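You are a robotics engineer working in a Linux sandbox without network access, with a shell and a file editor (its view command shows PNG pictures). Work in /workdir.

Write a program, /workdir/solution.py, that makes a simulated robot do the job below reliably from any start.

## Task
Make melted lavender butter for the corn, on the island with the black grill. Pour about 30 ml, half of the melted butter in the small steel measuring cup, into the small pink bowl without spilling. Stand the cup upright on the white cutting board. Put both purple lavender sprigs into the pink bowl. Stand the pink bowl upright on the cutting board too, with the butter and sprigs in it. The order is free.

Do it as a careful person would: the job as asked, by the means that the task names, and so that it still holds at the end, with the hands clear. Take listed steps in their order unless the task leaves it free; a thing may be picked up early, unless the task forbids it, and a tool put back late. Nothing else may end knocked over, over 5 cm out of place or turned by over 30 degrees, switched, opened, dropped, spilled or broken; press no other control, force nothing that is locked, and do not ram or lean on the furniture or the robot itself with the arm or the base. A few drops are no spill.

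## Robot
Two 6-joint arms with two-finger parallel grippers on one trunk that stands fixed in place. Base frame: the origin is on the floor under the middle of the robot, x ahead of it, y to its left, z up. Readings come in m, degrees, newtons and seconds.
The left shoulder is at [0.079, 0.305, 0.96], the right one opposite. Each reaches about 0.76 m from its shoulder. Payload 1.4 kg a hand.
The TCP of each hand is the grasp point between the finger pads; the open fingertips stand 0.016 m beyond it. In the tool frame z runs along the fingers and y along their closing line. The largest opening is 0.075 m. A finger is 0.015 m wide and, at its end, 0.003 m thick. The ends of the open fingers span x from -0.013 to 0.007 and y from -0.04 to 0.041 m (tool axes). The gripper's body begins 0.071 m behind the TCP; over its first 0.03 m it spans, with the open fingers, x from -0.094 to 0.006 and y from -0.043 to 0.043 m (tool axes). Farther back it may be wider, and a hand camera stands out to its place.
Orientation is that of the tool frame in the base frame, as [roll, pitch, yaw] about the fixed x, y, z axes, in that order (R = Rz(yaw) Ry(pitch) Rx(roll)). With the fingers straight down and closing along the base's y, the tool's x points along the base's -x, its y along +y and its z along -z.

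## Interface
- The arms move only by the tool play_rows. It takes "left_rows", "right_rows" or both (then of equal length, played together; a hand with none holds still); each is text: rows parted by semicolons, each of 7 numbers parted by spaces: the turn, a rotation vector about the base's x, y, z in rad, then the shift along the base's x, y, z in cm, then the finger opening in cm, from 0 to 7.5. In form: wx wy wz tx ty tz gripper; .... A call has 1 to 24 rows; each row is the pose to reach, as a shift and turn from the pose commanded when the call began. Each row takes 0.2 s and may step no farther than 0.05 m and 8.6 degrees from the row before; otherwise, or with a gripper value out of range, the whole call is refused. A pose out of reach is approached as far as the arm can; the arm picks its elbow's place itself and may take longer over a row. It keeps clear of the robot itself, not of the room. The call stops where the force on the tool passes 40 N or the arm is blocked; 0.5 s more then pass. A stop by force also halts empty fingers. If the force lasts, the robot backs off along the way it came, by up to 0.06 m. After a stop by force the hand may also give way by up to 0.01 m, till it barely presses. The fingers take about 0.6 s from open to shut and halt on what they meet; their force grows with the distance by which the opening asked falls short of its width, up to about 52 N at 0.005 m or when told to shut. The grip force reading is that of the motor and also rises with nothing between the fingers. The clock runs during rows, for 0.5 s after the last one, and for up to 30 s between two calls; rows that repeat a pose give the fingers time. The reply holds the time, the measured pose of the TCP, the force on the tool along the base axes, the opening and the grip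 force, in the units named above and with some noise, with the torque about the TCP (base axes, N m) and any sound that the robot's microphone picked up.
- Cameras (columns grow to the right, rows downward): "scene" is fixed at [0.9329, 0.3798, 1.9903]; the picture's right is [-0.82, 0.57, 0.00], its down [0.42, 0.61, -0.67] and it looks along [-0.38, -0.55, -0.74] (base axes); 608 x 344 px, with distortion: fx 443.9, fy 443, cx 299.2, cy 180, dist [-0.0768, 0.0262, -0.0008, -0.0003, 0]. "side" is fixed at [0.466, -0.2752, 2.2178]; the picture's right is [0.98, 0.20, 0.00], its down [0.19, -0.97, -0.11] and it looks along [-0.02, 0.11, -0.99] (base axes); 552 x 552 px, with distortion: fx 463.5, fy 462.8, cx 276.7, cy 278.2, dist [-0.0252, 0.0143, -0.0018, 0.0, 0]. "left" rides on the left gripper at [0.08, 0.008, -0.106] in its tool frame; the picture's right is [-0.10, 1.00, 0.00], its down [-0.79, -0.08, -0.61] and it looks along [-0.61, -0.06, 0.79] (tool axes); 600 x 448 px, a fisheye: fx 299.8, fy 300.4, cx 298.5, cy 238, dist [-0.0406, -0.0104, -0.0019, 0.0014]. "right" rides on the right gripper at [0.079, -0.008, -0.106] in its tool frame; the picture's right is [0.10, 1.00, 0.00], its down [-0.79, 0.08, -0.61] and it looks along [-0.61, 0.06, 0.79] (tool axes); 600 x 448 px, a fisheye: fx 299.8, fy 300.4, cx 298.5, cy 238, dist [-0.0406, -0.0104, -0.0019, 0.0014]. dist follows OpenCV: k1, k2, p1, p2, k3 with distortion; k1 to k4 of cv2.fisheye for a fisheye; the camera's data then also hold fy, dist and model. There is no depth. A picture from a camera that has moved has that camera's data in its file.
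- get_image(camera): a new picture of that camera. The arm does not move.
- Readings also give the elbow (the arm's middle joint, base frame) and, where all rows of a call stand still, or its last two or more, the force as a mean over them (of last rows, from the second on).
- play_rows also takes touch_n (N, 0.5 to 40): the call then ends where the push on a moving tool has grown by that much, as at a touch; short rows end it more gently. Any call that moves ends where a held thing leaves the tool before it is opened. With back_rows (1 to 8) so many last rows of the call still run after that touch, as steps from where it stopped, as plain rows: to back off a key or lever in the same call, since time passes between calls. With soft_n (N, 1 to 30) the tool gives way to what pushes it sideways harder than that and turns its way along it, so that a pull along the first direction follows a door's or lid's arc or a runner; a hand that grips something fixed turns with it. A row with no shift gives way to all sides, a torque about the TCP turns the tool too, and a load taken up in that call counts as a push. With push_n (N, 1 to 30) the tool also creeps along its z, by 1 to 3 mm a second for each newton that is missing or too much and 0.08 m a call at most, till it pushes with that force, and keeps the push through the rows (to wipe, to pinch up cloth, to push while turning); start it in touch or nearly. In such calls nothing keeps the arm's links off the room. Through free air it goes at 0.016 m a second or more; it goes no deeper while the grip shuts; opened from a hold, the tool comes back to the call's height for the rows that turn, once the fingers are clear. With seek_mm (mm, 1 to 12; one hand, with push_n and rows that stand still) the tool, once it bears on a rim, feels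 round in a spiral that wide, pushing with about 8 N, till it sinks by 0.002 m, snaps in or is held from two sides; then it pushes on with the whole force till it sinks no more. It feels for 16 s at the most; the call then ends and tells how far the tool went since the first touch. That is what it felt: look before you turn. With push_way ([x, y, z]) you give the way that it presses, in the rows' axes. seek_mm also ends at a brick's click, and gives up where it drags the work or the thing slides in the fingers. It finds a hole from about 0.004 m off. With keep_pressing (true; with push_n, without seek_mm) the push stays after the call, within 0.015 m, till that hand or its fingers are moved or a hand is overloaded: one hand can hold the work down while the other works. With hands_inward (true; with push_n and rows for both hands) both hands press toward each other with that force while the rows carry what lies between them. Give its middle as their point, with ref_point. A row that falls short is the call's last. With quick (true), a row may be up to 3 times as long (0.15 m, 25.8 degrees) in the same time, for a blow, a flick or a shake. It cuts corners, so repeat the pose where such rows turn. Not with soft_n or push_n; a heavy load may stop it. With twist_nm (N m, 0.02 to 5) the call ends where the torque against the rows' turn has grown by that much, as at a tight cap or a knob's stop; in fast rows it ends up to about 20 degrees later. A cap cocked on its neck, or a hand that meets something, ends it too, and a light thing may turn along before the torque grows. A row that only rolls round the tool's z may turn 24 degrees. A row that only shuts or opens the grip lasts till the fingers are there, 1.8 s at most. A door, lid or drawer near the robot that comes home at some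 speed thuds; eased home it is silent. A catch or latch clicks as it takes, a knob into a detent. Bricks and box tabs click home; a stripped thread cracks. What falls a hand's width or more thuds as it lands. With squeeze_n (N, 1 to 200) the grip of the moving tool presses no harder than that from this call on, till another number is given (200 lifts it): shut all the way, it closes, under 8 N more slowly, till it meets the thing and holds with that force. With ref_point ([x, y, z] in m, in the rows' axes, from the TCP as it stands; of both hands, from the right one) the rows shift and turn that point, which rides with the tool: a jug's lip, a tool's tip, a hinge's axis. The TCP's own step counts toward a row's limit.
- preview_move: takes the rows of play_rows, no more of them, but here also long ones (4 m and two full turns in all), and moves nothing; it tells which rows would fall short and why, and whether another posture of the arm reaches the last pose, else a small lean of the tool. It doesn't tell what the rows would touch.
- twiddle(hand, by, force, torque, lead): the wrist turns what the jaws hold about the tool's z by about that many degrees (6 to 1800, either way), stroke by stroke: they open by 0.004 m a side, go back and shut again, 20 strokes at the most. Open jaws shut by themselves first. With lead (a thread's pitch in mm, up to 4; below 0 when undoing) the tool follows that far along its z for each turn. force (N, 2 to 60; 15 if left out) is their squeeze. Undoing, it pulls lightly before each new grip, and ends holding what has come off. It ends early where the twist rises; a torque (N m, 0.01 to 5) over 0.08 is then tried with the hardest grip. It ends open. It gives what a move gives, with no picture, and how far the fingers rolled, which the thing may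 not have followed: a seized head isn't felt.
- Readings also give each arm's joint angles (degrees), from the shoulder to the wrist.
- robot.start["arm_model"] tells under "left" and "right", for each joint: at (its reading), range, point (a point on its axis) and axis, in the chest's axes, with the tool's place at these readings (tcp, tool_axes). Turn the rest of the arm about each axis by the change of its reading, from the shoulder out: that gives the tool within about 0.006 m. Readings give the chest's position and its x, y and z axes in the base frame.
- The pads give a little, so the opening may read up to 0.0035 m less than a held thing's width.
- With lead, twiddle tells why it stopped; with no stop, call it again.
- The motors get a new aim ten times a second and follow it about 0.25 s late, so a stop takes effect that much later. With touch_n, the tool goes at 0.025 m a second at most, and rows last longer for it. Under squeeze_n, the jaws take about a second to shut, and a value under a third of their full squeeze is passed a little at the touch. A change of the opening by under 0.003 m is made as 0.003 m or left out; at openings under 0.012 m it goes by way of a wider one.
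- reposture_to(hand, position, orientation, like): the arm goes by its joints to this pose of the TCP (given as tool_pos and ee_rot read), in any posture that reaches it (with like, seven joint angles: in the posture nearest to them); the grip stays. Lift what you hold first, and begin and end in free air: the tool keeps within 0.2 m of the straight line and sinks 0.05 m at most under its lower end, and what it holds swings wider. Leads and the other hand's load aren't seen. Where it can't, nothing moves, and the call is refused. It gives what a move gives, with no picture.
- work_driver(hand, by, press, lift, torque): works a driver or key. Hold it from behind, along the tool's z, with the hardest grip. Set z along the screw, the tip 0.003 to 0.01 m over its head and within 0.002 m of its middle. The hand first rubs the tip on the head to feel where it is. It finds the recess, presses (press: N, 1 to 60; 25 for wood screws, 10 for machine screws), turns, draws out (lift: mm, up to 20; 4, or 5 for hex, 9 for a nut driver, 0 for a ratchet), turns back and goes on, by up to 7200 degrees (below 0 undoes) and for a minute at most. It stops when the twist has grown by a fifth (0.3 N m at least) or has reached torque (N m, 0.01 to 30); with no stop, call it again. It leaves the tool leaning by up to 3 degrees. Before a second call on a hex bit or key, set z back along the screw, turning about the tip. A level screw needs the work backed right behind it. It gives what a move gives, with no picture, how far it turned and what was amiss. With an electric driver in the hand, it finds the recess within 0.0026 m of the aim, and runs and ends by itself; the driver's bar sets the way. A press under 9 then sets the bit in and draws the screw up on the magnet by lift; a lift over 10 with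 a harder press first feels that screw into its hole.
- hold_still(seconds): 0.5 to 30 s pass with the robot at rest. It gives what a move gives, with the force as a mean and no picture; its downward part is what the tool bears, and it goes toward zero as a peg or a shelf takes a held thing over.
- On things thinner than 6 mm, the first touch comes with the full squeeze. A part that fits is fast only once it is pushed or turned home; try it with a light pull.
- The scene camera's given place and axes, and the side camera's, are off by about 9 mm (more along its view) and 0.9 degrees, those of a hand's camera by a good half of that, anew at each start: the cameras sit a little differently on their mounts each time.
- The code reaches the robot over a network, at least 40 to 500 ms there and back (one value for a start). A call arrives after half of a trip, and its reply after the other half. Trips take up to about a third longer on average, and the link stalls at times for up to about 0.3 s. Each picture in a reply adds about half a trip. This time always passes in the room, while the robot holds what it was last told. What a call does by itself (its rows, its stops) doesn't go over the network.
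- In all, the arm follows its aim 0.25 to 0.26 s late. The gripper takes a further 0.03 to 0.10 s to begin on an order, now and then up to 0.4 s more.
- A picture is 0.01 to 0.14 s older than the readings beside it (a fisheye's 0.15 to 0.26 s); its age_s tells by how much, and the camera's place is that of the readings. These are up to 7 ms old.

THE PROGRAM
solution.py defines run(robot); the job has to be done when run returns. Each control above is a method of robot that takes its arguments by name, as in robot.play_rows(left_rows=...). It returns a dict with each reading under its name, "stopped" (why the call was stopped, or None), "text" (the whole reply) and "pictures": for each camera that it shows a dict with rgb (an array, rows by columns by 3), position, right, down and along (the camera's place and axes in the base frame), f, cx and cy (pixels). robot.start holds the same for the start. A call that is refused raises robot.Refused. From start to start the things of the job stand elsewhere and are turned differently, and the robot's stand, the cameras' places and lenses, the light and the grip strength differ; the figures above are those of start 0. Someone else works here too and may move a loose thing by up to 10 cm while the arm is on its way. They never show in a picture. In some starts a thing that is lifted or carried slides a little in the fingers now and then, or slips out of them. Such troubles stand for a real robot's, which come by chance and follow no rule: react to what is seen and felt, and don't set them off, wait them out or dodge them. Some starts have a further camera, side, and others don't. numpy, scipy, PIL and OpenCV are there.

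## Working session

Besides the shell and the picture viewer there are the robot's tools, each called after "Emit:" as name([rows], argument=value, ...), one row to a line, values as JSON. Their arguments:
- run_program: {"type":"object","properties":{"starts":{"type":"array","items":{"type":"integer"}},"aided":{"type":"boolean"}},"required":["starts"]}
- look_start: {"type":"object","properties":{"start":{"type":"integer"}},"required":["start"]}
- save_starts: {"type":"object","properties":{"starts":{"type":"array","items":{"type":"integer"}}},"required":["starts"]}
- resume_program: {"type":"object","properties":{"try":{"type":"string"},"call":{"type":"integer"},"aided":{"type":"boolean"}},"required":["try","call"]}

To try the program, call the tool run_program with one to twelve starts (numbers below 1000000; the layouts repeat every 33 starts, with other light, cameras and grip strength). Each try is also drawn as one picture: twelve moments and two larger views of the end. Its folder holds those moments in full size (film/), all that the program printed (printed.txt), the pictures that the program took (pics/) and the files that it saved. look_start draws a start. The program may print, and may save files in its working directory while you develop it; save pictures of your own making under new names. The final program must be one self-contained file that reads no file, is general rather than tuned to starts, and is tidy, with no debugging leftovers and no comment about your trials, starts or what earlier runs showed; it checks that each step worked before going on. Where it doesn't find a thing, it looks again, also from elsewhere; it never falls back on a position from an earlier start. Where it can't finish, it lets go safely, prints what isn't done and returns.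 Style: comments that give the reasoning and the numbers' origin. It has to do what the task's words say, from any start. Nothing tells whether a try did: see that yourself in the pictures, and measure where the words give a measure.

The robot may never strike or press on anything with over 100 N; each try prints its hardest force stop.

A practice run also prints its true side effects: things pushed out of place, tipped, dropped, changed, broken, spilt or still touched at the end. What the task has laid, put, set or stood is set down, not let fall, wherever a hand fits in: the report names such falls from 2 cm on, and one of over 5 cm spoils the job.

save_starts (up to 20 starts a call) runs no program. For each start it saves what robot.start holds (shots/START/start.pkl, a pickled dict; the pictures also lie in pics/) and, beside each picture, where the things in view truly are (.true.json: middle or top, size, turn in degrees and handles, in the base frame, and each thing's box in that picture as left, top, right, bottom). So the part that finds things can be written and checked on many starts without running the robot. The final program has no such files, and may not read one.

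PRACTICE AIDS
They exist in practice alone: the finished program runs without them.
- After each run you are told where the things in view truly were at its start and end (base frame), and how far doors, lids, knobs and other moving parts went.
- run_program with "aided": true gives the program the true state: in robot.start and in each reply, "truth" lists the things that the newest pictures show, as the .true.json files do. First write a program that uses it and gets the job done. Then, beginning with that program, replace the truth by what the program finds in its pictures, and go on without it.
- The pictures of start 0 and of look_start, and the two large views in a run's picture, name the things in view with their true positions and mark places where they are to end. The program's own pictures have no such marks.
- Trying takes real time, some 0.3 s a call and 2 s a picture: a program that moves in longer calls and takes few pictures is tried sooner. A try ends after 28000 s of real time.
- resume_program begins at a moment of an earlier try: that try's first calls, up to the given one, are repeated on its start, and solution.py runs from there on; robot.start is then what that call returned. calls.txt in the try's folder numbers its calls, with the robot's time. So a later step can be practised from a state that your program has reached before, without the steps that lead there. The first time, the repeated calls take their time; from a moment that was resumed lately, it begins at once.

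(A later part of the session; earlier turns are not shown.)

View /tmp/a.png

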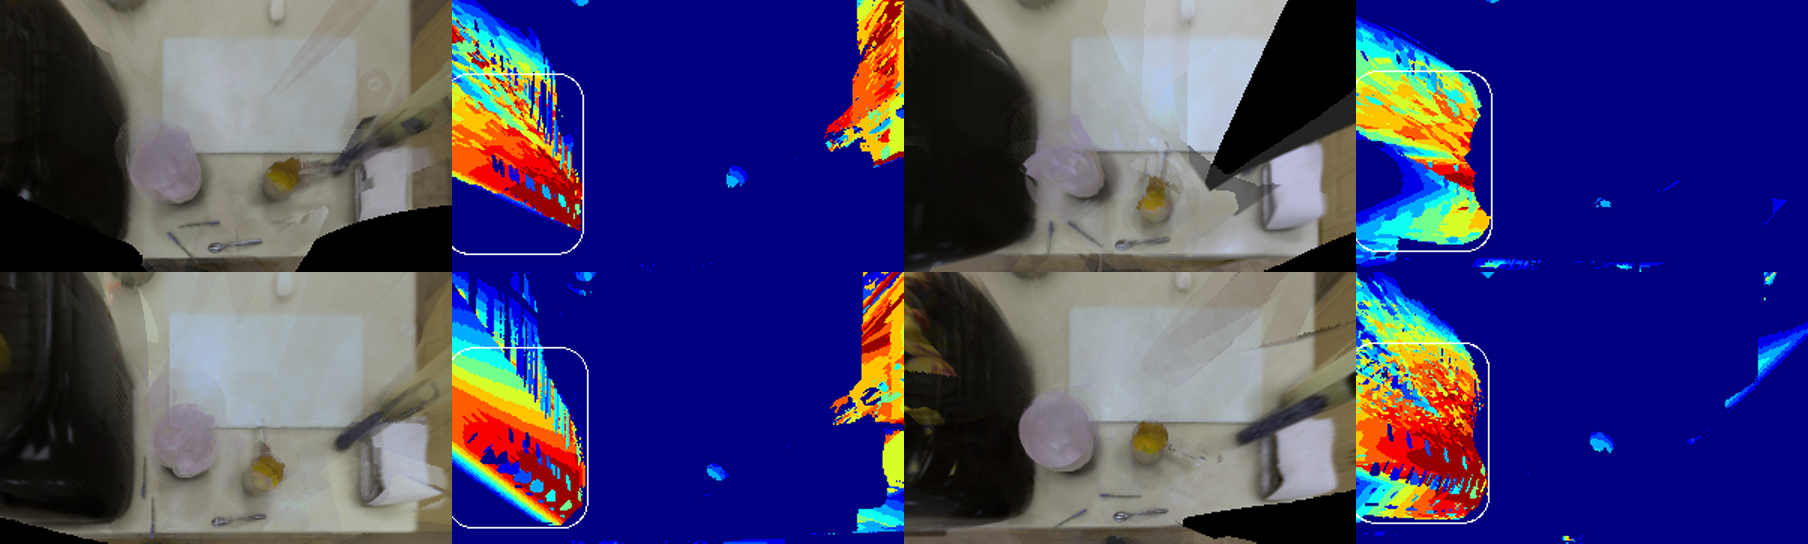

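View /tmp/b.png

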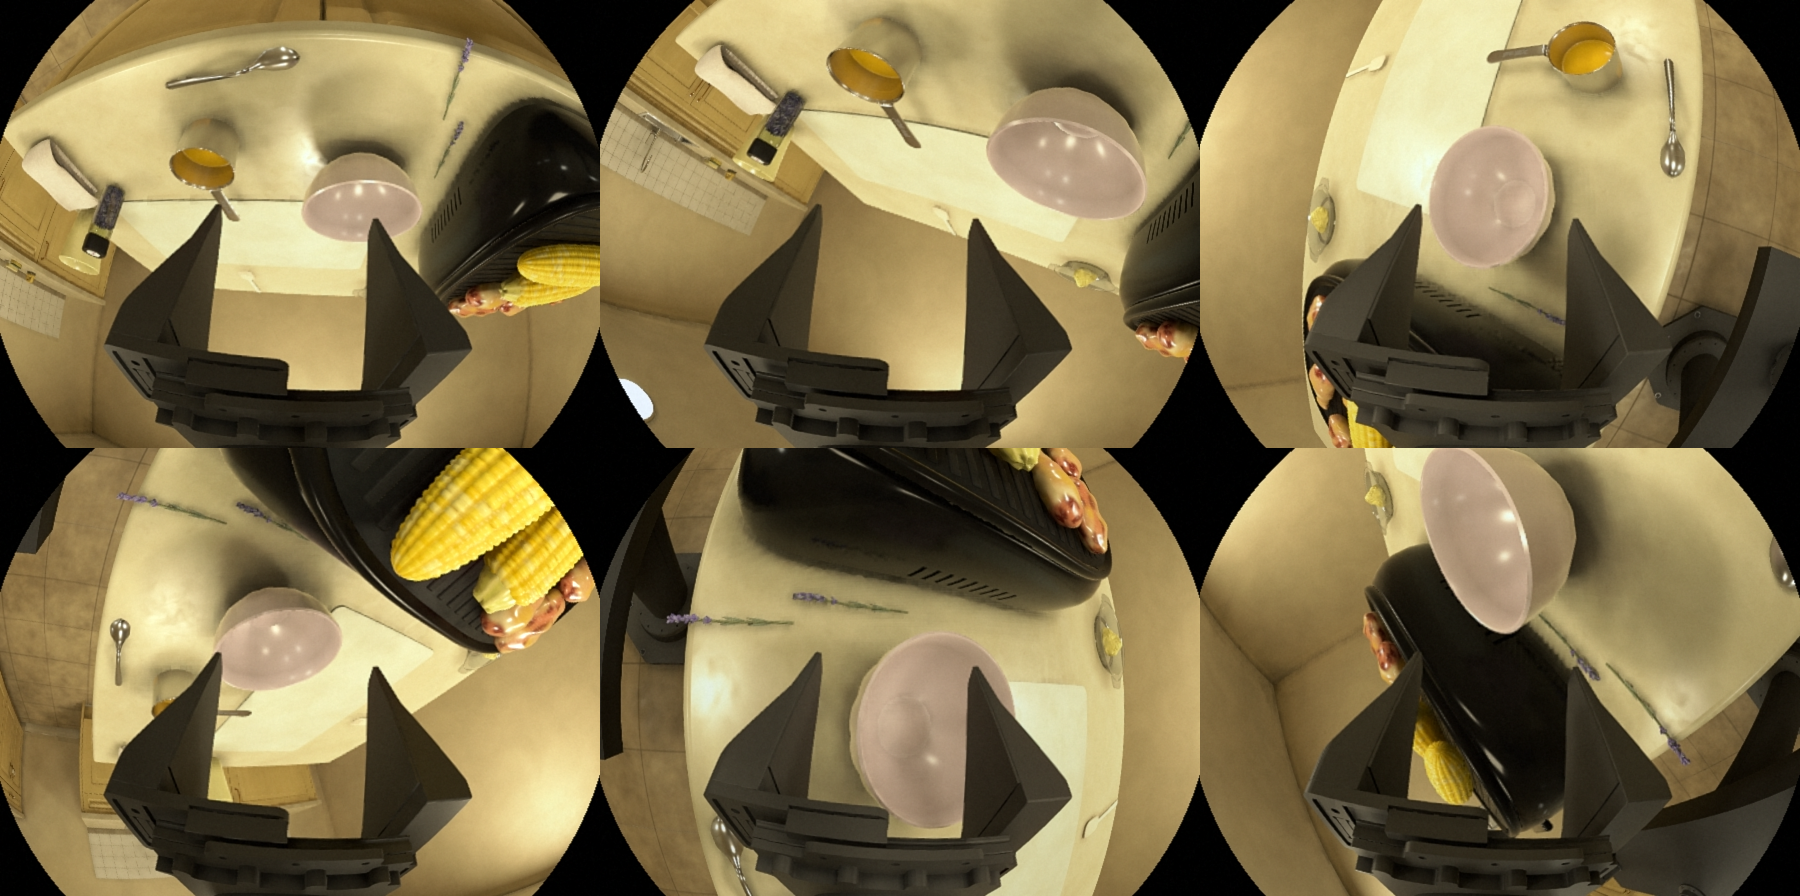

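```bash
cd /workdir && ls -la . src dev && wc -l src/* && cat src/p1_geometry.py src/p2_world.py
```

```text
.:
total 36
drwxr-xr-x  8 agent agent 4096 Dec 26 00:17 .
drwxr-xr-x 22 root  root  4096 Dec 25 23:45 ..
drwxr-xr-x  3 agent agent 4096 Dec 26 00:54 dev
drwxr-xr-x  2 agent agent 4096 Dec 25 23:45 pics
drwxr-xr-x 20 agent agent 4096 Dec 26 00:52 runs
drwxr-xr-x 42 agent agent 4096 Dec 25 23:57 shots
-rw-r--r--  1 agent agent  880 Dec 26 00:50 solution.py
drwxr-xr-x  2 agent agent 4096 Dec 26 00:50 src
drwxr-xr-x  3 agent agent 4096 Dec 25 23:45 start0

dev:
total 84
drwxr-xr-x 3 agent agent 4096 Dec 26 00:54 .
drwxr-xr-x 8 agent agent 4096 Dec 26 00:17 ..
drwxr-xr-x 2 agent agent 4096 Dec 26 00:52 __pycache__
-rw-r--r-- 1 agent agent 5956 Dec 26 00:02 base.py
-rw-r--r-- 1 agent agent 2254 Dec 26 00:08 coll.py
-rw-r--r-- 1 agent agent  820 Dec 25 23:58 crop.py
-rw-r--r-- 1 agent agent 1195 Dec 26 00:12 errmodel.py
-rw-r--r-- 1 agent agent 1041 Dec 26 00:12 errmodel2.py
-rw-r--r-- 1 agent agent 5325 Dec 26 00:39 exp2.py
-rw-r--r-- 1 agent agent 1376 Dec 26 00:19 feas.py
-rw-r--r-- 1 agent agent 1123 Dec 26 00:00 kin0.py
-rw-r--r-- 1 agent agent 2176 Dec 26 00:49 lib.py
-rw-r--r-- 1 agent agent  796 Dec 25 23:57 mont.py
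-rw-r--r-- 1 agent agent 2479 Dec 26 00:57 off.py
-rw-r--r-- 1 agent agent 5456 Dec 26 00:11 posefit.py
-rw-r--r-- 1 agent agent  769 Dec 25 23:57 table.py
-rw-r--r-- 1 agent agent  743 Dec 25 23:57 table2.py
-rw-r--r-- 1 agent agent 1693 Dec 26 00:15 zoom.py

src:
total 68
drwxr-xr-x 2 agent agent  4096 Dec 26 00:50 .
drwxr-xr-x 8 agent agent  4096 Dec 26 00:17 ..
-rw-r--r-- 1 agent agent  8847 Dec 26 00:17 p1_geometry.py
-rw-r--r-- 1 agent agent  3697 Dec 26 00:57 p2_world.py
-rw-r--r-- 1 agent agent 10448 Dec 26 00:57 p3_arm.py
-rw-r--r-- 1 agent agent  6908 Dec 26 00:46 p4a_view.py
-rw-r--r-- 1 agent agent  7549 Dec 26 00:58 p4b_find.py
-rw-r--r-- 1 agent agent  6961 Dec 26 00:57 p4c_eye.py
-rw-r--r-- 1 agent agent  4783 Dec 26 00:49 p5_plans.py
  204 src/p1_geometry.py
   79 src/p2_world.py
  204 src/p3_arm.py
  130 src/p4a_view.py
  152 src/p4b_find.py
  123 src/p4c_eye.py
   84 src/p5_plans.py
  976 total
import cv2
import numpy as np
from scipy.ndimage import map_coordinates
from scipy.optimize import least_squares
from scipy.spatial.transform import Rotation

# ---------------------------------------------------------------------------------------------
# Sizes of the things (m). They say what to look for; all places come from the pictures.
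# ---------------------------------------------------------------------------------------------
TOP = 0.92                      # height of the island's worktop
BOARD_TOP = TOP + 0.004
BOARD_HALF = (0.15, 0.255)      # half the board's width and length
CUP_HEIGHT = 0.052
CUP_INSIDE = 0.036              # inner radius at the rim; the rolled bead stands out to 0.039
CUP_OUTSIDE = 0.039
HANDLE_END = 0.126              # from the cup's axis; the handle is flat, at the rim's height
BOWL_HEIGHT = 0.074
BOWL_RADIUS = 0.0728
# (radius, height) of the middle of the bowl's wall, which is about 5 mm thick.
BOWL_WALL = np.array([(0.0, 0.004), (0.030, 0.004), (0.042, 0.014), (0.055, 0.029),
                      (0.063, 0.045), (0.0675, 0.060), (0.0705, 0.072)])
BOWL_SLOPE = 15                 # degrees by which the wall leans out under the rim
SPRIG_LENGTH = 0.114
GRILL_HALF = (0.24, 0.186)
GRILL_TOP = TOP + 0.136
FOOD_TOP = TOP + 0.19           # corn and chicken on the grill


class Trouble(Exception):
    """A step could not be done, or did not work."""


# ---------------------------------------------------------------------------------------------
# Poses are 4 x 4 matrices and angles are degrees. Nearly all functions also take whole arrays
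# of them, so that the planner can weigh thousands of ways at once.
# ---------------------------------------------------------------------------------------------
def turn(axis, degrees):
    """The turn about the x, y or z axis."""
    angle = np.radians(degrees)
    i, j = {"x": (1, 2), "y": (2, 0), "z": (0, 1)}[axis]
    pose = np.tile(np.eye(4), np.shape(angle) + (1, 1))
    pose[..., i, i] = pose[..., j, j] = np.cos(angle)
    pose[..., j, i] = np.sin(angle)
    pose[..., i, j] = -np.sin(angle)
    return pose


def shift(x=0.0, y=0.0, z=0.0):
    vector = np.stack(np.broadcast_arrays(x, y, z), -1)
    pose = np.tile(np.eye(4), vector.shape[:-1] + (1, 1))
    pose[..., :3, 3] = vector
    return pose


def make_pose(rotation, position):
    pose = np.eye(4)
    pose[:3, :3], pose[:3, 3] = rotation, position
    return pose


def small_pose(values):
    """A pose from a shift (m) and a rotation vector (degrees)."""
    return make_pose(Rotation.from_rotvec(np.radians(values[3:6])).as_matrix(), values[:3])


def inverse(pose):
    return np.linalg.inv(pose)


def apply(pose, points):
    """The points (n x 3), as each of the poses places them."""
    return np.asarray(points) @ np.swapaxes(pose[..., :3, :3], -1, -2) + pose[..., None, :3, 3]


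def angle_between(a, b):
    """The angle of the turn that leads from pose a to pose b."""
    trace = (a[..., :3, :3] * b[..., :3, :3]).sum((-1, -2))
    return np.degrees(np.arccos(np.clip((trace - 1) / 2, -1, 1)))


def blend(a, b, shares):
    """Poses on the straight way from a to b."""
    shares = np.asarray(shares, float)[:, None]
    whole = Rotation.from_matrix(b[:3, :3] @ a[:3, :3].T).as_rotvec()
    poses = shift(*(a[:3, 3] + shares * (b[:3, 3] - a[:3, 3])).T)
    poses[:, :3, :3] = Rotation.from_rotvec(shares * whole).as_matrix() @ a[:3, :3]
    return poses


def heading(vector):
    return np.degrees(np.arctan2(vector[..., 1], vector[..., 0]))


def direction(degrees):
    return np.stack([np.cos(np.radians(degrees)), np.sin(np.radians(degrees))], -1)


def wrap(degrees):
    return (degrees + 180) % 360 - 180


def length(vector):
    return np.linalg.norm(vector, axis=-1)


def grid(*values):
    """All combinations of the values, as one flat array for each."""
    return [v.ravel() for v in np.meshgrid(*values, indexing="ij")]


def ring(radius, height, count):
    return np.c_[radius * direction(np.arange(count) * 360 / count), np.full(count, height)]


# ---------------------------------------------------------------------------------------------
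# The arm. Link lengths and ranges are those of robot.start["arm_model"], without its third
# joint, which is fixed. side is 1 for the right arm and -1 for the left, its mirror image.
# ---------------------------------------------------------------------------------------------
LOWEST = np.array([-148, -88, 2, -88, 2, -118.0])
HIGHEST = np.array([173, 118, 175, 88, 178, 118.0])
UPPER_ARM = 0.264
FOREARM = (0.245, 0.06)
WRIST_LINK = 0.074
TCP_FROM_WRIST = np.array([0.044, 0.0, 0.1663])     # in the tool's axes
FINGERS_DOWN = np.diag([-1.0, 1.0, -1.0, 1.0])
FINGERTIP = 0.016                                   # beyond the TCP


def shoulder(side):
    return np.array([0.06, -0.3 * side, 0.96])


def arm_frames(side, q):
    """The frames of elbow, wrist and tool at the joint angles q."""
    q = np.moveaxis(np.asarray(q, float), -1, 0)
    elbow = (shift(*shoulder(side)) @ turn("z", side * q[0]) @ shift(0.02) @ turn("y", q[1])
             @ shift(z=UPPER_ARM) @ turn("y", q[2] - 90))
    wrist = elbow @ shift(FOREARM[0], 0, FOREARM[1]) @ turn("y", q[3] - 90) @ shift(z=-WRIST_LINK)
    tool = (wrist @ turn("x", side * (90 - q[4])) @ turn("z", -side * q[5]) @ FINGERS_DOWN
            @ shift(*TCP_FROM_WRIST))
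    return elbow, wrist, tool


def tool_pose(side, q):
    return arm_frames(side, q)[2]


def joint_angles(side, pose):
    """The joint angles (elbow up) for a pose of the tool; nan where it is out of reach."""
    # The last two axes meet in the wrist point, which lies in the arm's upright plane.
    wrist = pose[..., :3, 3] - pose[..., :3, :3] @ TCP_FROM_WRIST - shoulder(side)
    swing = heading(wrist)
    rest = turn("z", -swing) @ pose @ FINGERS_DOWN
    pitch = np.arctan2(rest[..., 0, 2], rest[..., 2, 2])
    lean = np.arcsin(np.clip(rest[..., 1, 2], -1, 1))
    roll = np.arctan2(rest[..., 1, 0], rest[..., 1, 1])
    out = length(wrist[..., :2]) - 0.02 + WRIST_LINK * np.sin(pitch)
    up = wrist[..., 2] + WRIST_LINK * np.cos(pitch)
    span, forearm = np.hypot(out, up), np.hypot(*FOREARM)
    with np.errstate(invalid="ignore"):
        at_shoulder = np.arccos((UPPER_ARM**2 + span**2 - forearm**2) / (2 * UPPER_ARM * span))
        at_elbow = np.arccos((UPPER_ARM**2 + forearm**2 - span**2) / (2 * UPPER_ARM * forearm))
    second = np.degrees(np.arctan2(out, up) - at_shoulder)
    third = 180 - np.degrees(at_elbow - np.arctan2(FOREARM[1], FOREARM[0]))
    return np.stack([side * swing, second, third, np.degrees(pitch) + 180 - second - third,
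                     90 + side * np.degrees(lean), -side * np.degrees(roll)], -1)


def hand_balls(opening):
    """Balls (x, y, z, radius in the tool's axes) that wrap the fingers, gripper and camera."""
    # A finger is a triangular plate that widens towards -x and thickens outward.
    finger = ((0.014, 0.002, (0.004, -0.006)), (0.0, 0.003, (0.003, -0.008, -0.018)),
              (-0.02, 0.006, (0.0, -0.017, -0.034)), (-0.045, 0.013, (-0.007, -0.03, -0.05)),
              (-0.068, 0.013, (-0.007, -0.035, -0.06, -0.085)))
    balls = [(x, sign * (opening / 2 + r), z, r)
             for z, r, xs in finger for x in xs for sign in (-1, 1)]
    balls += [(x, y, -0.085, 0.015) for x in (-0.009, -0.044, -0.079) for y in (-0.028, 0, 0.028)]
    balls += [(-0.044, 0, z, 0.032) for z in (-0.115, -0.14, -0.166)]
    balls += [(x, 0, -0.118, 0.008) for x in (0.005, 0.03, 0.055)] + [(0.085, 0, -0.118, 0.022)]
    return np.array(balls)


TIP_BALLS = 10      # so many of the first hand balls make the fingertips, which do the touching


def arm_balls(side, q, opening):
    """Centres and radii of the balls that wrap hand, wrist and forearm at joint angles q."""
    elbow, wrist, tool = arm_frames(side, q)
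    hand = hand_balls(opening)
    centres = np.concatenate([
        apply(tool, hand[:, :3]),
        apply(wrist, [(0.06, 0, 0), (0.04, 0, 0.04), (0, 0, WRIST_LINK)]),
        apply(elbow, [(0.17, 0, 0.055), (0.09, 0, 0.05)])], -2)
    return centres, np.r_[hand[:, 3], 0.045, 0.035, 0.045, 0.04, 0.04]


# Balls that wrap the things that are carried, in their own frames: the origin is under the
# middle of a vessel, with x along the cup's handle, or in the middle of a sprig, with x along it.
CUP_BALLS = np.r_[np.c_[ring(0.030, 0.006, 10), np.full(10, 0.006)],
                  np.c_[ring(0.033, 0.026, 10), np.full(10, 0.005)],
                  np.c_[ring(0.036, 0.049, 14), np.full(14, 0.004)],
                  [(x, y, 0.05, 0.004) for x in (0.06, 0.08, 0.1, 0.122) for y in (-0.006, 0.006)]]
BOWL_BALLS = np.concatenate([np.c_[ring(r, z, 18), np.full(18, 0.004)] for r, z in BOWL_WALL[1:]])
SPRIG_BALLS = np.array([(x, 0, 0, 0.004) for x in np.linspace(-0.053, 0.053, 7)])


# ---------------------------------------------------------------------------------------------
# What stands on the island, and how far points are from it.
# ---------------------------------------------------------------------------------------------
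def _solid(sideways, above):
    """The distance to an upright solid, from those to its side and its top."""
    return (np.hypot(np.maximum(sideways, 0), np.maximum(above, 0))
            + np.minimum(np.maximum(sideways, above), 0))


def from_post(points, centre, radius, top):
    return _solid(length(points[..., :2] - centre) - radius, points[..., 2] - top)


def from_block(points, centre, yaw, half, corner, top):
    along, across = direction(yaw), direction(yaw + 90)
    offset = points[..., :2] - centre
    outline = _solid(np.abs(offset @ along) - half[0] + corner,
                     np.abs(offset @ across) - half[1] + corner) - corner
    return _solid(outline, points[..., 2] - top)


def from_line(points, a, b):
    a, b = np.asarray(a), np.asarray(b)
    share = np.clip((points - a) @ (b - a) / ((b - a) @ (b - a)), 0, 1)
    return length(points - a - share[..., None] * (b - a))


def from_wall(points, pose, profile):
    """The distance to the wall of an upright vessel with that (radius, height) profile."""
    section = np.stack([length(points[..., :2] - pose[:2, 3]), points[..., 2] - pose[2, 3]], -1)
    return np.min([from_line(section, a, b) for a, b in zip(profile, profile[1:])], 0)


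def board_pose(board):
    return shift(board[0], board[1], BOARD_TOP) @ turn("z", board[2])


def inside_board(points, board):
    """How far the points lie inside the outline of a board at x, y, yaw."""
    offset = points[..., :2] - board[:2]
    return np.minimum(BOARD_HALF[0] - np.abs(offset @ direction(board[2])),
                      BOARD_HALF[1] - np.abs(offset @ direction(board[2] + 90)))


class World:
    """Where the things were last seen."""

    def __init__(self):
        self.cup = self.bowl = None     # poses
        self.board = self.grill = None  # x, y, yaw
        self.blanket = False
        self.posts = []                 # other tall things: x, y, radius, top
        self.parked = np.zeros((0, 4))  # balls round the idle arm

    def distance(self, points, without=()):
        """From each point to the nearest thing, leaving out those that are named."""
        found = [np.ones(points.shape[:-1])]
        if "top" not in without:
            found.append(points[..., 2] - BOARD_TOP)
        if self.blanket:
            found.append(_solid(0.32 - points[..., 0], points[..., 2] - TOP - 0.125))
        if self.grill is not None:
            place = (self.grill[:2], self.grill[2])
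            found.append(from_block(points, *place, GRILL_HALF, 0.07, GRILL_TOP))
            found.append(from_block(points, *place, (0.16, 0.15), 0.03, FOOD_TOP))
        if self.bowl is not None and "bowl" not in without:
            found.append(from_wall(points, self.bowl, BOWL_WALL) - 0.0025)
        if self.cup is not None and "cup" not in without:
            # The butter counts as solid: no finger is to dip into it.
            wall = [(0.0, 0.02), (0.037, 0.02), (0.037, 0.0), (0.037, CUP_HEIGHT - 0.002)]
            found.append(from_wall(points, self.cup, np.array(wall)) - 0.002)
        if self.cup is not None and "handle" not in without:
            ends = apply(self.cup, [(0.046, 0, 0.046), (HANDLE_END - 0.006, 0, 0.046)])
            found.append(from_line(points, *ends) - 0.009)
        found += [from_post(points, post[:2], *post[2:]) for post in self.posts]
        found += [length(points - ball[:3]) - ball[3] for ball in self.parked]
        return np.min(found, 0)
```

```bash
cd /workdir && cat src/p3_arm.py src/p4a_view.py
```

```text
# ---------------------------------------------------------------------------------------------
# Moving one arm. Poses and joint angles here are the true ones, as far as they are known:
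# the readings plus the joint offsets that the survey finds.
# ---------------------------------------------------------------------------------------------
SAFE = 0.010                # the gap that ways keep: the soft joints trail by up to 7 mm
FREE = (0.040, 7.5)         # the longest step and turn of one row (0.2 s) with nothing to spill
STEADY = (0.018, 4.0)       # ... with a vessel, whose butter should not slosh
CREEP = (0.005, 2.0)        # ... for the last centimetres
OPEN = 0.075


class Load:
    """A held thing: its pose in the tool's frame and the balls that wrap it."""

    def __init__(self, pose, balls):
        self.pose, self.balls = pose, balls


class Arm:
    def __init__(self, robot, name, world):
        self.robot, self.name, self.world = robot, name, world
        self.side = 1 if name == "right" else -1
        self.offsets = np.zeros(6)
        self.random = np.random.default_rng(0)
        self.note(robot.start)
        self.aim = self.read_pose       # the pose last commanded, from which rows count
        self.opening = min(self.width, OPEN)
        self.load = None

    def note(self, reply):
        angles = Rotation.from_euler("xyz", reply[self.name + "_ee_rot"], degrees=True)
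        self.read_pose = make_pose(angles.as_matrix(), reply[self.name + "_tool_pos"])
        self.read_q = np.delete(reply[self.name + "_joint angles"], 2)
        self.width = reply[self.name + "_width"]
        self.reply = reply

    @property
    def q(self):
        return self.read_q + self.offsets

    @property
    def pose(self):
        return tool_pose(self.side, self.q)

    def solve(self, poses):
        return joint_angles(self.side, poses)

    # -- what is in reach and clear ----------------------------------------------------------
    def reach_left(self, q):
        """Degrees to the nearest end of a joint's range; the elbow is not to stretch out."""
        read = q - self.offsets
        left = np.minimum(read - LOWEST, HIGHEST - read).min(-1)
        return np.nan_to_num(np.minimum(left, (q[..., 2] - 18) / 2), nan=-90)

    def room(self, q, opening=None, load=None, tips_touch=(), load_touches=()):
        """The least gap (m) between the arm, with its load, and anything else, at each q.

        A degree left in a joint's range counts as 4 mm, about what it moves the tool.
        """
        opening = self.opening if opening is None else opening
        room = np.array(0.004 * self.reach_left(q))
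        some = room > 0
        if not some.any():
            return room
        centres, radii = arm_balls(self.side, q[some], opening)
        tips = self.world.distance(centres[:, :TIP_BALLS], tips_touch) - radii[:TIP_BALLS]
        rest = self.world.distance(centres[:, TIP_BALLS:]) - radii[TIP_BALLS:]
        # The hand also has to stay off the arm's own column and the beam that bears it.
        own = (length(centres[:, :-2, :2] - shoulder(self.side)[:2]) - radii[:-2]).min(1) - 0.09
        gaps = [room[some], tips.min(1) + 0.004, rest.min(1), own]
        if load is not None:
            held = load.pose if load.pose.ndim == 2 else load.pose[some]
            points = apply(tool_pose(self.side, q[some]) @ held, load.balls[:, :3])
            gaps.append((self.world.distance(points, load_touches) - load.balls[:, 3]).min(1))
        room[some] = np.min(gaps, 0)
        return room

    def find_way(self, start, goal, to_q, spread, weights, load_touches=()):
        """A clear path of joint angles between two states, which to_q turns into joint angles.

        It is straight if that is clear, else the shortest by one or two of some random points.
        """
        def room(states):
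            return self.room(to_q(states), load=self.load, load_touches=load_touches)

        ends = room(np.array([start, goal]))
        shares = np.linspace(0, 1, 13)

        def clear(a, b, gap_a, gap_b):
            # Near an end that is itself close to something, that closeness is allowed.
            legs = a[..., None, :] + shares[:, None] * (b - a)[..., None, :]
            needed = np.minimum(gap_a + 0.04 * shares, gap_b + 0.04 * (1 - shares)) - 0.003
            return (room(legs) >= np.minimum(needed, 1.5 * SAFE)).all(-1)

        def confirmed(*points):
            states = np.concatenate([np.linspace(a, b, 40) for a, b in zip(points, points[1:])])
            return to_q(states) if room(states).min() >= min(ends.min() - 0.004, SAFE) else None

        if clear(start, goal, *ends) and (path := confirmed(start, goal)) is not None:
            return path
        for scale in (1, 1, 2, 2, 3, 4):
            vias = (start + self.random.uniform(-0.1, 1.1, (400, 1)) * (goal - start)
                    + self.random.normal(0, scale, (400, 6)) * spread)
            vias = vias[room(vias) > 1.5 * SAFE]
            first, last = vias[clear(start, vias, ends[0], 1)], vias[clear(vias, goal, 1, ends[1])]
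            pairs = [(a, b) for a in first[:60] for b in last[:60]]
            pairs.sort(key=lambda p: length(np.diff([start, *p, goal], axis=0) * weights).sum())
            for a, b in pairs[:150]:
                if clear(a, b, 1, 1) and (path := confirmed(start, a, b, goal)) is not None:
                    return path
        raise Trouble("no clear way for the arm")

    def way_to(self, goal):
        # The weights say how far each joint moves the hand.
        return self.find_way(self.q, goal, lambda q: q, np.array([6, 7, 10, 10, 10, 10]),
                             np.array([1, 1, 0.8, 0.5, 0.4, 0.25]))

    def way_with_vessel(self, goal):
        """A way that brings the held vessel to a pose, tilted no more than at its two ends."""
        def state(pose):
            """x, y, z, the turn about the upright and the tilt as a rotation vector."""
            axis = np.cross([0, 0, 1], pose[:3, 2])
            tilt = axis / max(length(axis), 1e-9) * np.arccos(np.clip(pose[2, 2], -1, 1))
            yaw = heading(Rotation.from_rotvec(-tilt).apply(pose[:3, 0]))
            return np.r_[pose[:3, 3], yaw, np.degrees(tilt[:2])]

        def to_q(states):
            tilts = np.radians(states[..., 4:]).reshape(-1, 2)
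            tilts = Rotation.from_rotvec(np.c_[tilts, np.zeros(len(tilts))]).as_matrix()
            poses = shift(states[..., 0], states[..., 1], states[..., 2]) @ turn("z", states[..., 3])
            poses[..., :3, :3] = tilts.reshape(poses.shape[:-2] + (3, 3)) @ poses[..., :3, :3]
            return self.solve(poses @ inverse(self.load.pose))

        start, end = state(self.pose @ self.load.pose), state(goal)
        # Turn the way round that the wrist's roll allows: it is what mostly makes this turn.
        roll = self.solve(goal @ inverse(self.load.pose))[5] - self.q[5]
        end[3] = start[3] - self.side * roll + wrap(end[3] - start[3] + self.side * roll)
        return self.find_way(start, end, to_q, np.array([0.025, 0.025, 0.02, 12, 0, 0]),
                             np.array([1, 1, 2, 0.001, 0, 0]))

    # -- moving ------------------------------------------------------------------------------
    def play(self, poses, **options):
        """Plays rows that lead through these poses (as read); tells whether it was stopped."""
        rows = [[*Rotation.from_matrix(pose[:3, :3] @ self.aim[:3, :3].T).as_rotvec(),
                 *100 * (pose[:3, 3] - self.aim[:3, 3]), 100 * self.opening] for pose in poses]
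        text = "; ".join(" ".join(f"{value:.4f}" for value in row) for row in rows)
        reply = self.robot.play_rows(**{self.name + "_rows": text}, **options)
        self.note(reply)
        stopped = reply["stopped"] or any("out of reach" in key for key in reply)
        self.aim = self.read_pose if stopped else poses[-1]
        return stopped

    def follow(self, path, pace=FREE, **options):
        """Goes along a path of joint angles, easing in and out; tells whether it was stopped."""
        path = np.asarray(path) - self.offsets
        if not np.isfinite(path).all():
            raise Trouble("a way leads out of the arm's reach")
        # The command lies a little off the reading: fade that out instead of jumping.
        lead = np.nan_to_num(self.solve(self.aim) - path[0])
        path = path + np.linspace(1, 0, len(path))[:, None] * lead
        poses = tool_pose(self.side, path)
        poses[0] = self.aim
        steps = np.maximum(length(np.diff(poses[:, :3, 3], axis=0)) / pace[0],
                           angle_between(poses[:-1], poses[1:]) / pace[1])
        done = np.r_[0, np.cumsum(steps + 1e-6)]
        # A call has 24 rows at the most, and easing takes up to a third of them.
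        calls = int(np.ceil(done[-1] / 16))
        for begin in np.arange(calls) * done[-1] / calls:
            count = int(np.ceil(1.45 * done[-1] / calls))
            speeds = np.minimum(np.sin(np.pi * (np.arange(count) + 0.5) / count), 0.6)
            marks = begin + np.cumsum(speeds) / speeds.sum() * done[-1] / calls
            rows = np.stack([np.interp(marks, done, joint) for joint in path.T], -1)
            if stopped := self.play(tool_pose(self.side, rows), **options):
                return stopped
        return False

    def go(self, goal):
        """Goes to the joint angles goal through free air."""
        if self.follow(self.way_to(goal)):
            raise Trouble("the arm was stopped on its way")

    def slide(self, goal, pace=CREEP, **options):
        """Moves the tool straight to a pose; tells whether it was stopped."""
        return self.follow(self.solve(blend(self.pose, goal, np.linspace(0, 1, 12))), pace, **options)

    def settle(self, goal, within=0.002):
        """Friction holds the joints short of their aim: aims past the pose till it is reached."""
        for _ in range(4):
            now = self.pose
            if length(goal[:3, 3] - now[:3, 3]) < within:
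                return
            aim = self.aim.copy()
            aim[:3, 3] += np.clip(0.7 * (goal[:3, 3] - now[:3, 3]), -0.01, 0.01)
            if self.play(blend(self.aim, aim, [0.5, 1])):
                return

    def grip(self, opening, **options):
        self.opening = opening
        self.play([self.aim] * 3, **options)

    def wait(self, seconds):
        self.note(self.robot.hold_still(seconds=seconds))


# ---------------------------------------------------------------------------------------------
# Pictures. Light and colour cast differ, so all colours are taken relative to the worktop's:
# red is log(R/G), blue is log(B/G) and light is log(G), and all three are 0 on the worktop.
# ---------------------------------------------------------------------------------------------
PICTURE_CIRCLE = 1.0    # the fisheye's picture ends at this many focal lengths from its centre


class View:
    """A picture with the pose of its camera (x to the right, y down, z along the view)."""

    def __init__(self, picture):
        axes = np.array([picture["right"], picture["down"], picture["along"]], float).T
        self.pose = make_pose(Rotation.from_matrix(axes).as_matrix(), picture["position"])
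        self.focal = np.array([picture["f"], picture.get("fy", picture["f"])])
        self.centre = np.array([picture["cx"], picture["cy"]])
        self.fisheye = picture.get("model") == "fisheye"
        self.lens = np.array(picture.get("dist", np.zeros(5)), float)
        self.image = cv2.GaussianBlur(picture["rgb"].astype(np.float32), (0, 0), 0.6)
        self.white = np.ones(3)
        self.clear = np.zeros(self.image.shape[:2], np.uint8)   # 1 where it shows the room
        self.clear[2:-2, 2:-2] = 1
        if self.fisheye:
            rows, columns = np.indices(self.clear.shape)
            off_centre = length((np.dstack([columns, rows]) - self.centre) / self.focal)
            self.clear[off_centre > PICTURE_CIRCLE] = 0

    def project(self, points):
        """The pixels of points that are given in the camera's frame."""
        if self.fisheye:
            off = length(points[..., :2]) + 1e-12
            angle = np.minimum(np.arctan2(off, points[..., 2]), 1.4)
            scale = angle * np.polyval(np.r_[self.lens[::-1], 1], angle**2) / off
            return points[..., :2] * scale[..., None] * self.focal + self.centre
        flat = np.clip(points[..., :2] / np.maximum(points[..., 2:], 1e-3), -1.2, 1.2)
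        k1, k2, p1, p2, k3 = self.lens
        square = (flat**2).sum(-1, keepdims=True)
        bent = (flat * (np.polyval([k3, k2, k1, 1], square) + 2 * (flat @ [p2, p1])[..., None])
                + square * [p2, p1])
        return bent * self.focal + self.centre

    def pixels(self, points):
        return self.project((np.asarray(points) - self.pose[:3, 3]) @ self.pose[:3, :3])

    def hide(self, points, margin=4):
        """Marks what lies behind these points (in the camera's frame) as not seen."""
        hull = cv2.convexHull(np.round(self.project(points)).astype(np.int32))
        cv2.fillConvexPoly(self.clear, hull, 0)
        cv2.polylines(self.clear, [hull], True, 0, 2 * margin)

    def shows(self, pixels):
        where = np.clip(np.round(pixels).astype(int), 0, np.array(self.clear.shape[::-1]) - 1)
        return self.clear[where[..., 1], where[..., 0]] > 0

    def sample(self, pixels):
        """R, G and B at these pixels, as shares of the worktop's."""
        where = [pixels[..., 1], pixels[..., 0]]
        return np.stack([map_coordinates(self.image[..., k], where, order=1, mode="nearest")
                         for k in range(3)], -1) / self.white

    def colours(self, points):
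        """red, blue and light where the picture shows these points, and whether it does."""
        pixels = self.pixels(points)
        r, g, b = np.moveaxis(np.log(self.sample(pixels) + 0.03), -1, 0)
        return r - g, b - g, g, self.shows(pixels)

    def balance(self, points):
        """Takes the usual colour at these points, most of them bare, for the worktop's."""
        pixels = self.pixels(points)
        rgb = (self.sample(pixels) * self.white)[self.shows(pixels)]
        rgb = rgb[rgb.max(1) < 250]
        if len(rgb) < 30:
            return False
        rgb = rgb[rgb[:, 1] > 0.6 * np.percentile(rgb[:, 1], 90)]
        self.white = np.median(rgb / rgb[:, 1:2], 0) * np.median(rgb[:, 1])
        return True

    def edges(self, points, outward, reach, strength):
        """Looks for an edge across each point, up to reach pixels to either side.

        strength rates the steps (inner side less outer) in red, blue and light. Gives the
        edges' pixels, the direction across them, and how strong they are: 0 where not seen.
        """
        pixels = self.pixels(points)
        along = self.pixels(points + 0.01 * np.cross([0, 0, 1], outward)) - pixels
        across = along[:, ::-1] * [1, -1] / length(along)[:, None]
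        across *= np.sign(((self.pixels(points + 0.01 * outward) - pixels) * across).sum(1))[:, None]
        marks = np.arange(-reach - 1.5, reach + 1.6, 0.5)
        lines = pixels[:, None] + marks[:, None] * across[:, None]
        # Logarithms would shift an edge towards its dark side, so these steps are linear.
        rgb = self.sample(lines)
        r, g, b = np.moveaxis((rgb[:, :-4] - rgb[:, 4:]) / rgb.mean((1, 2), keepdims=True), -1, 0)
        rating = strength(r - g, b - g, g)
        best = 1 + np.argmax(rating[:, 1:-1], 1)
        before, peak, after = np.take_along_axis(rating, best[:, None] + [-1, 0, 1], 1).T
        is_peak = (peak >= before) & (peak >= after) & self.shows(lines).all(1)
        between = np.where(is_peak, (before - after) / (before - 2 * peak + after - 1e-9), 0) / 4
        return pixels + (marks[2 + best] + between)[:, None] * across, across, peak * is_peak


def cells(centre, half, step, height):
    """A level grid of points round a centre."""
    x, y = np.meshgrid(*[c + step * np.arange(-round(h / step), round(h / step) + 1)
                         for c, h in zip(centre[:2], np.broadcast_to(half, 2))], indexing="ij")
    return np.dstack([x, y, np.full(x.shape, height)])


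def mean_under(values, seen, kernel):
    """For each place of the kernel: the mean of the seen values under it, and the share seen."""
    kernel = kernel.astype(np.float32) / kernel.sum()
    total, share = (cv2.filter2D(a.astype(np.float32), -1, kernel, borderType=cv2.BORDER_CONSTANT)
                    for a in (values * seen, seen))
    return total / np.maximum(share, 0.25), share


def robust_fit(residuals, start, priors, scale, rounds=6):
    """Gauss-Newton that heeds residuals beyond scale less and less (Cauchy's weights).

    priors tells by how much each unknown may differ from 0, as a residual differs by 1.
    """
    values, priors = np.array(start, float), np.asarray(priors, float)
    for _ in range(rounds):
        now = residuals(values)
        slopes = np.array([(residuals(values + step) - now) / 1e-3
                           for step in 1e-3 * np.diag(priors)]).reshape(len(priors), -1)
        weighted = slopes / (1 + (now / scale)**2)
        values -= priors * np.linalg.solve(weighted @ slopes.T + np.eye(len(priors)),
                                           weighted @ now + values / priors)
    return values
```

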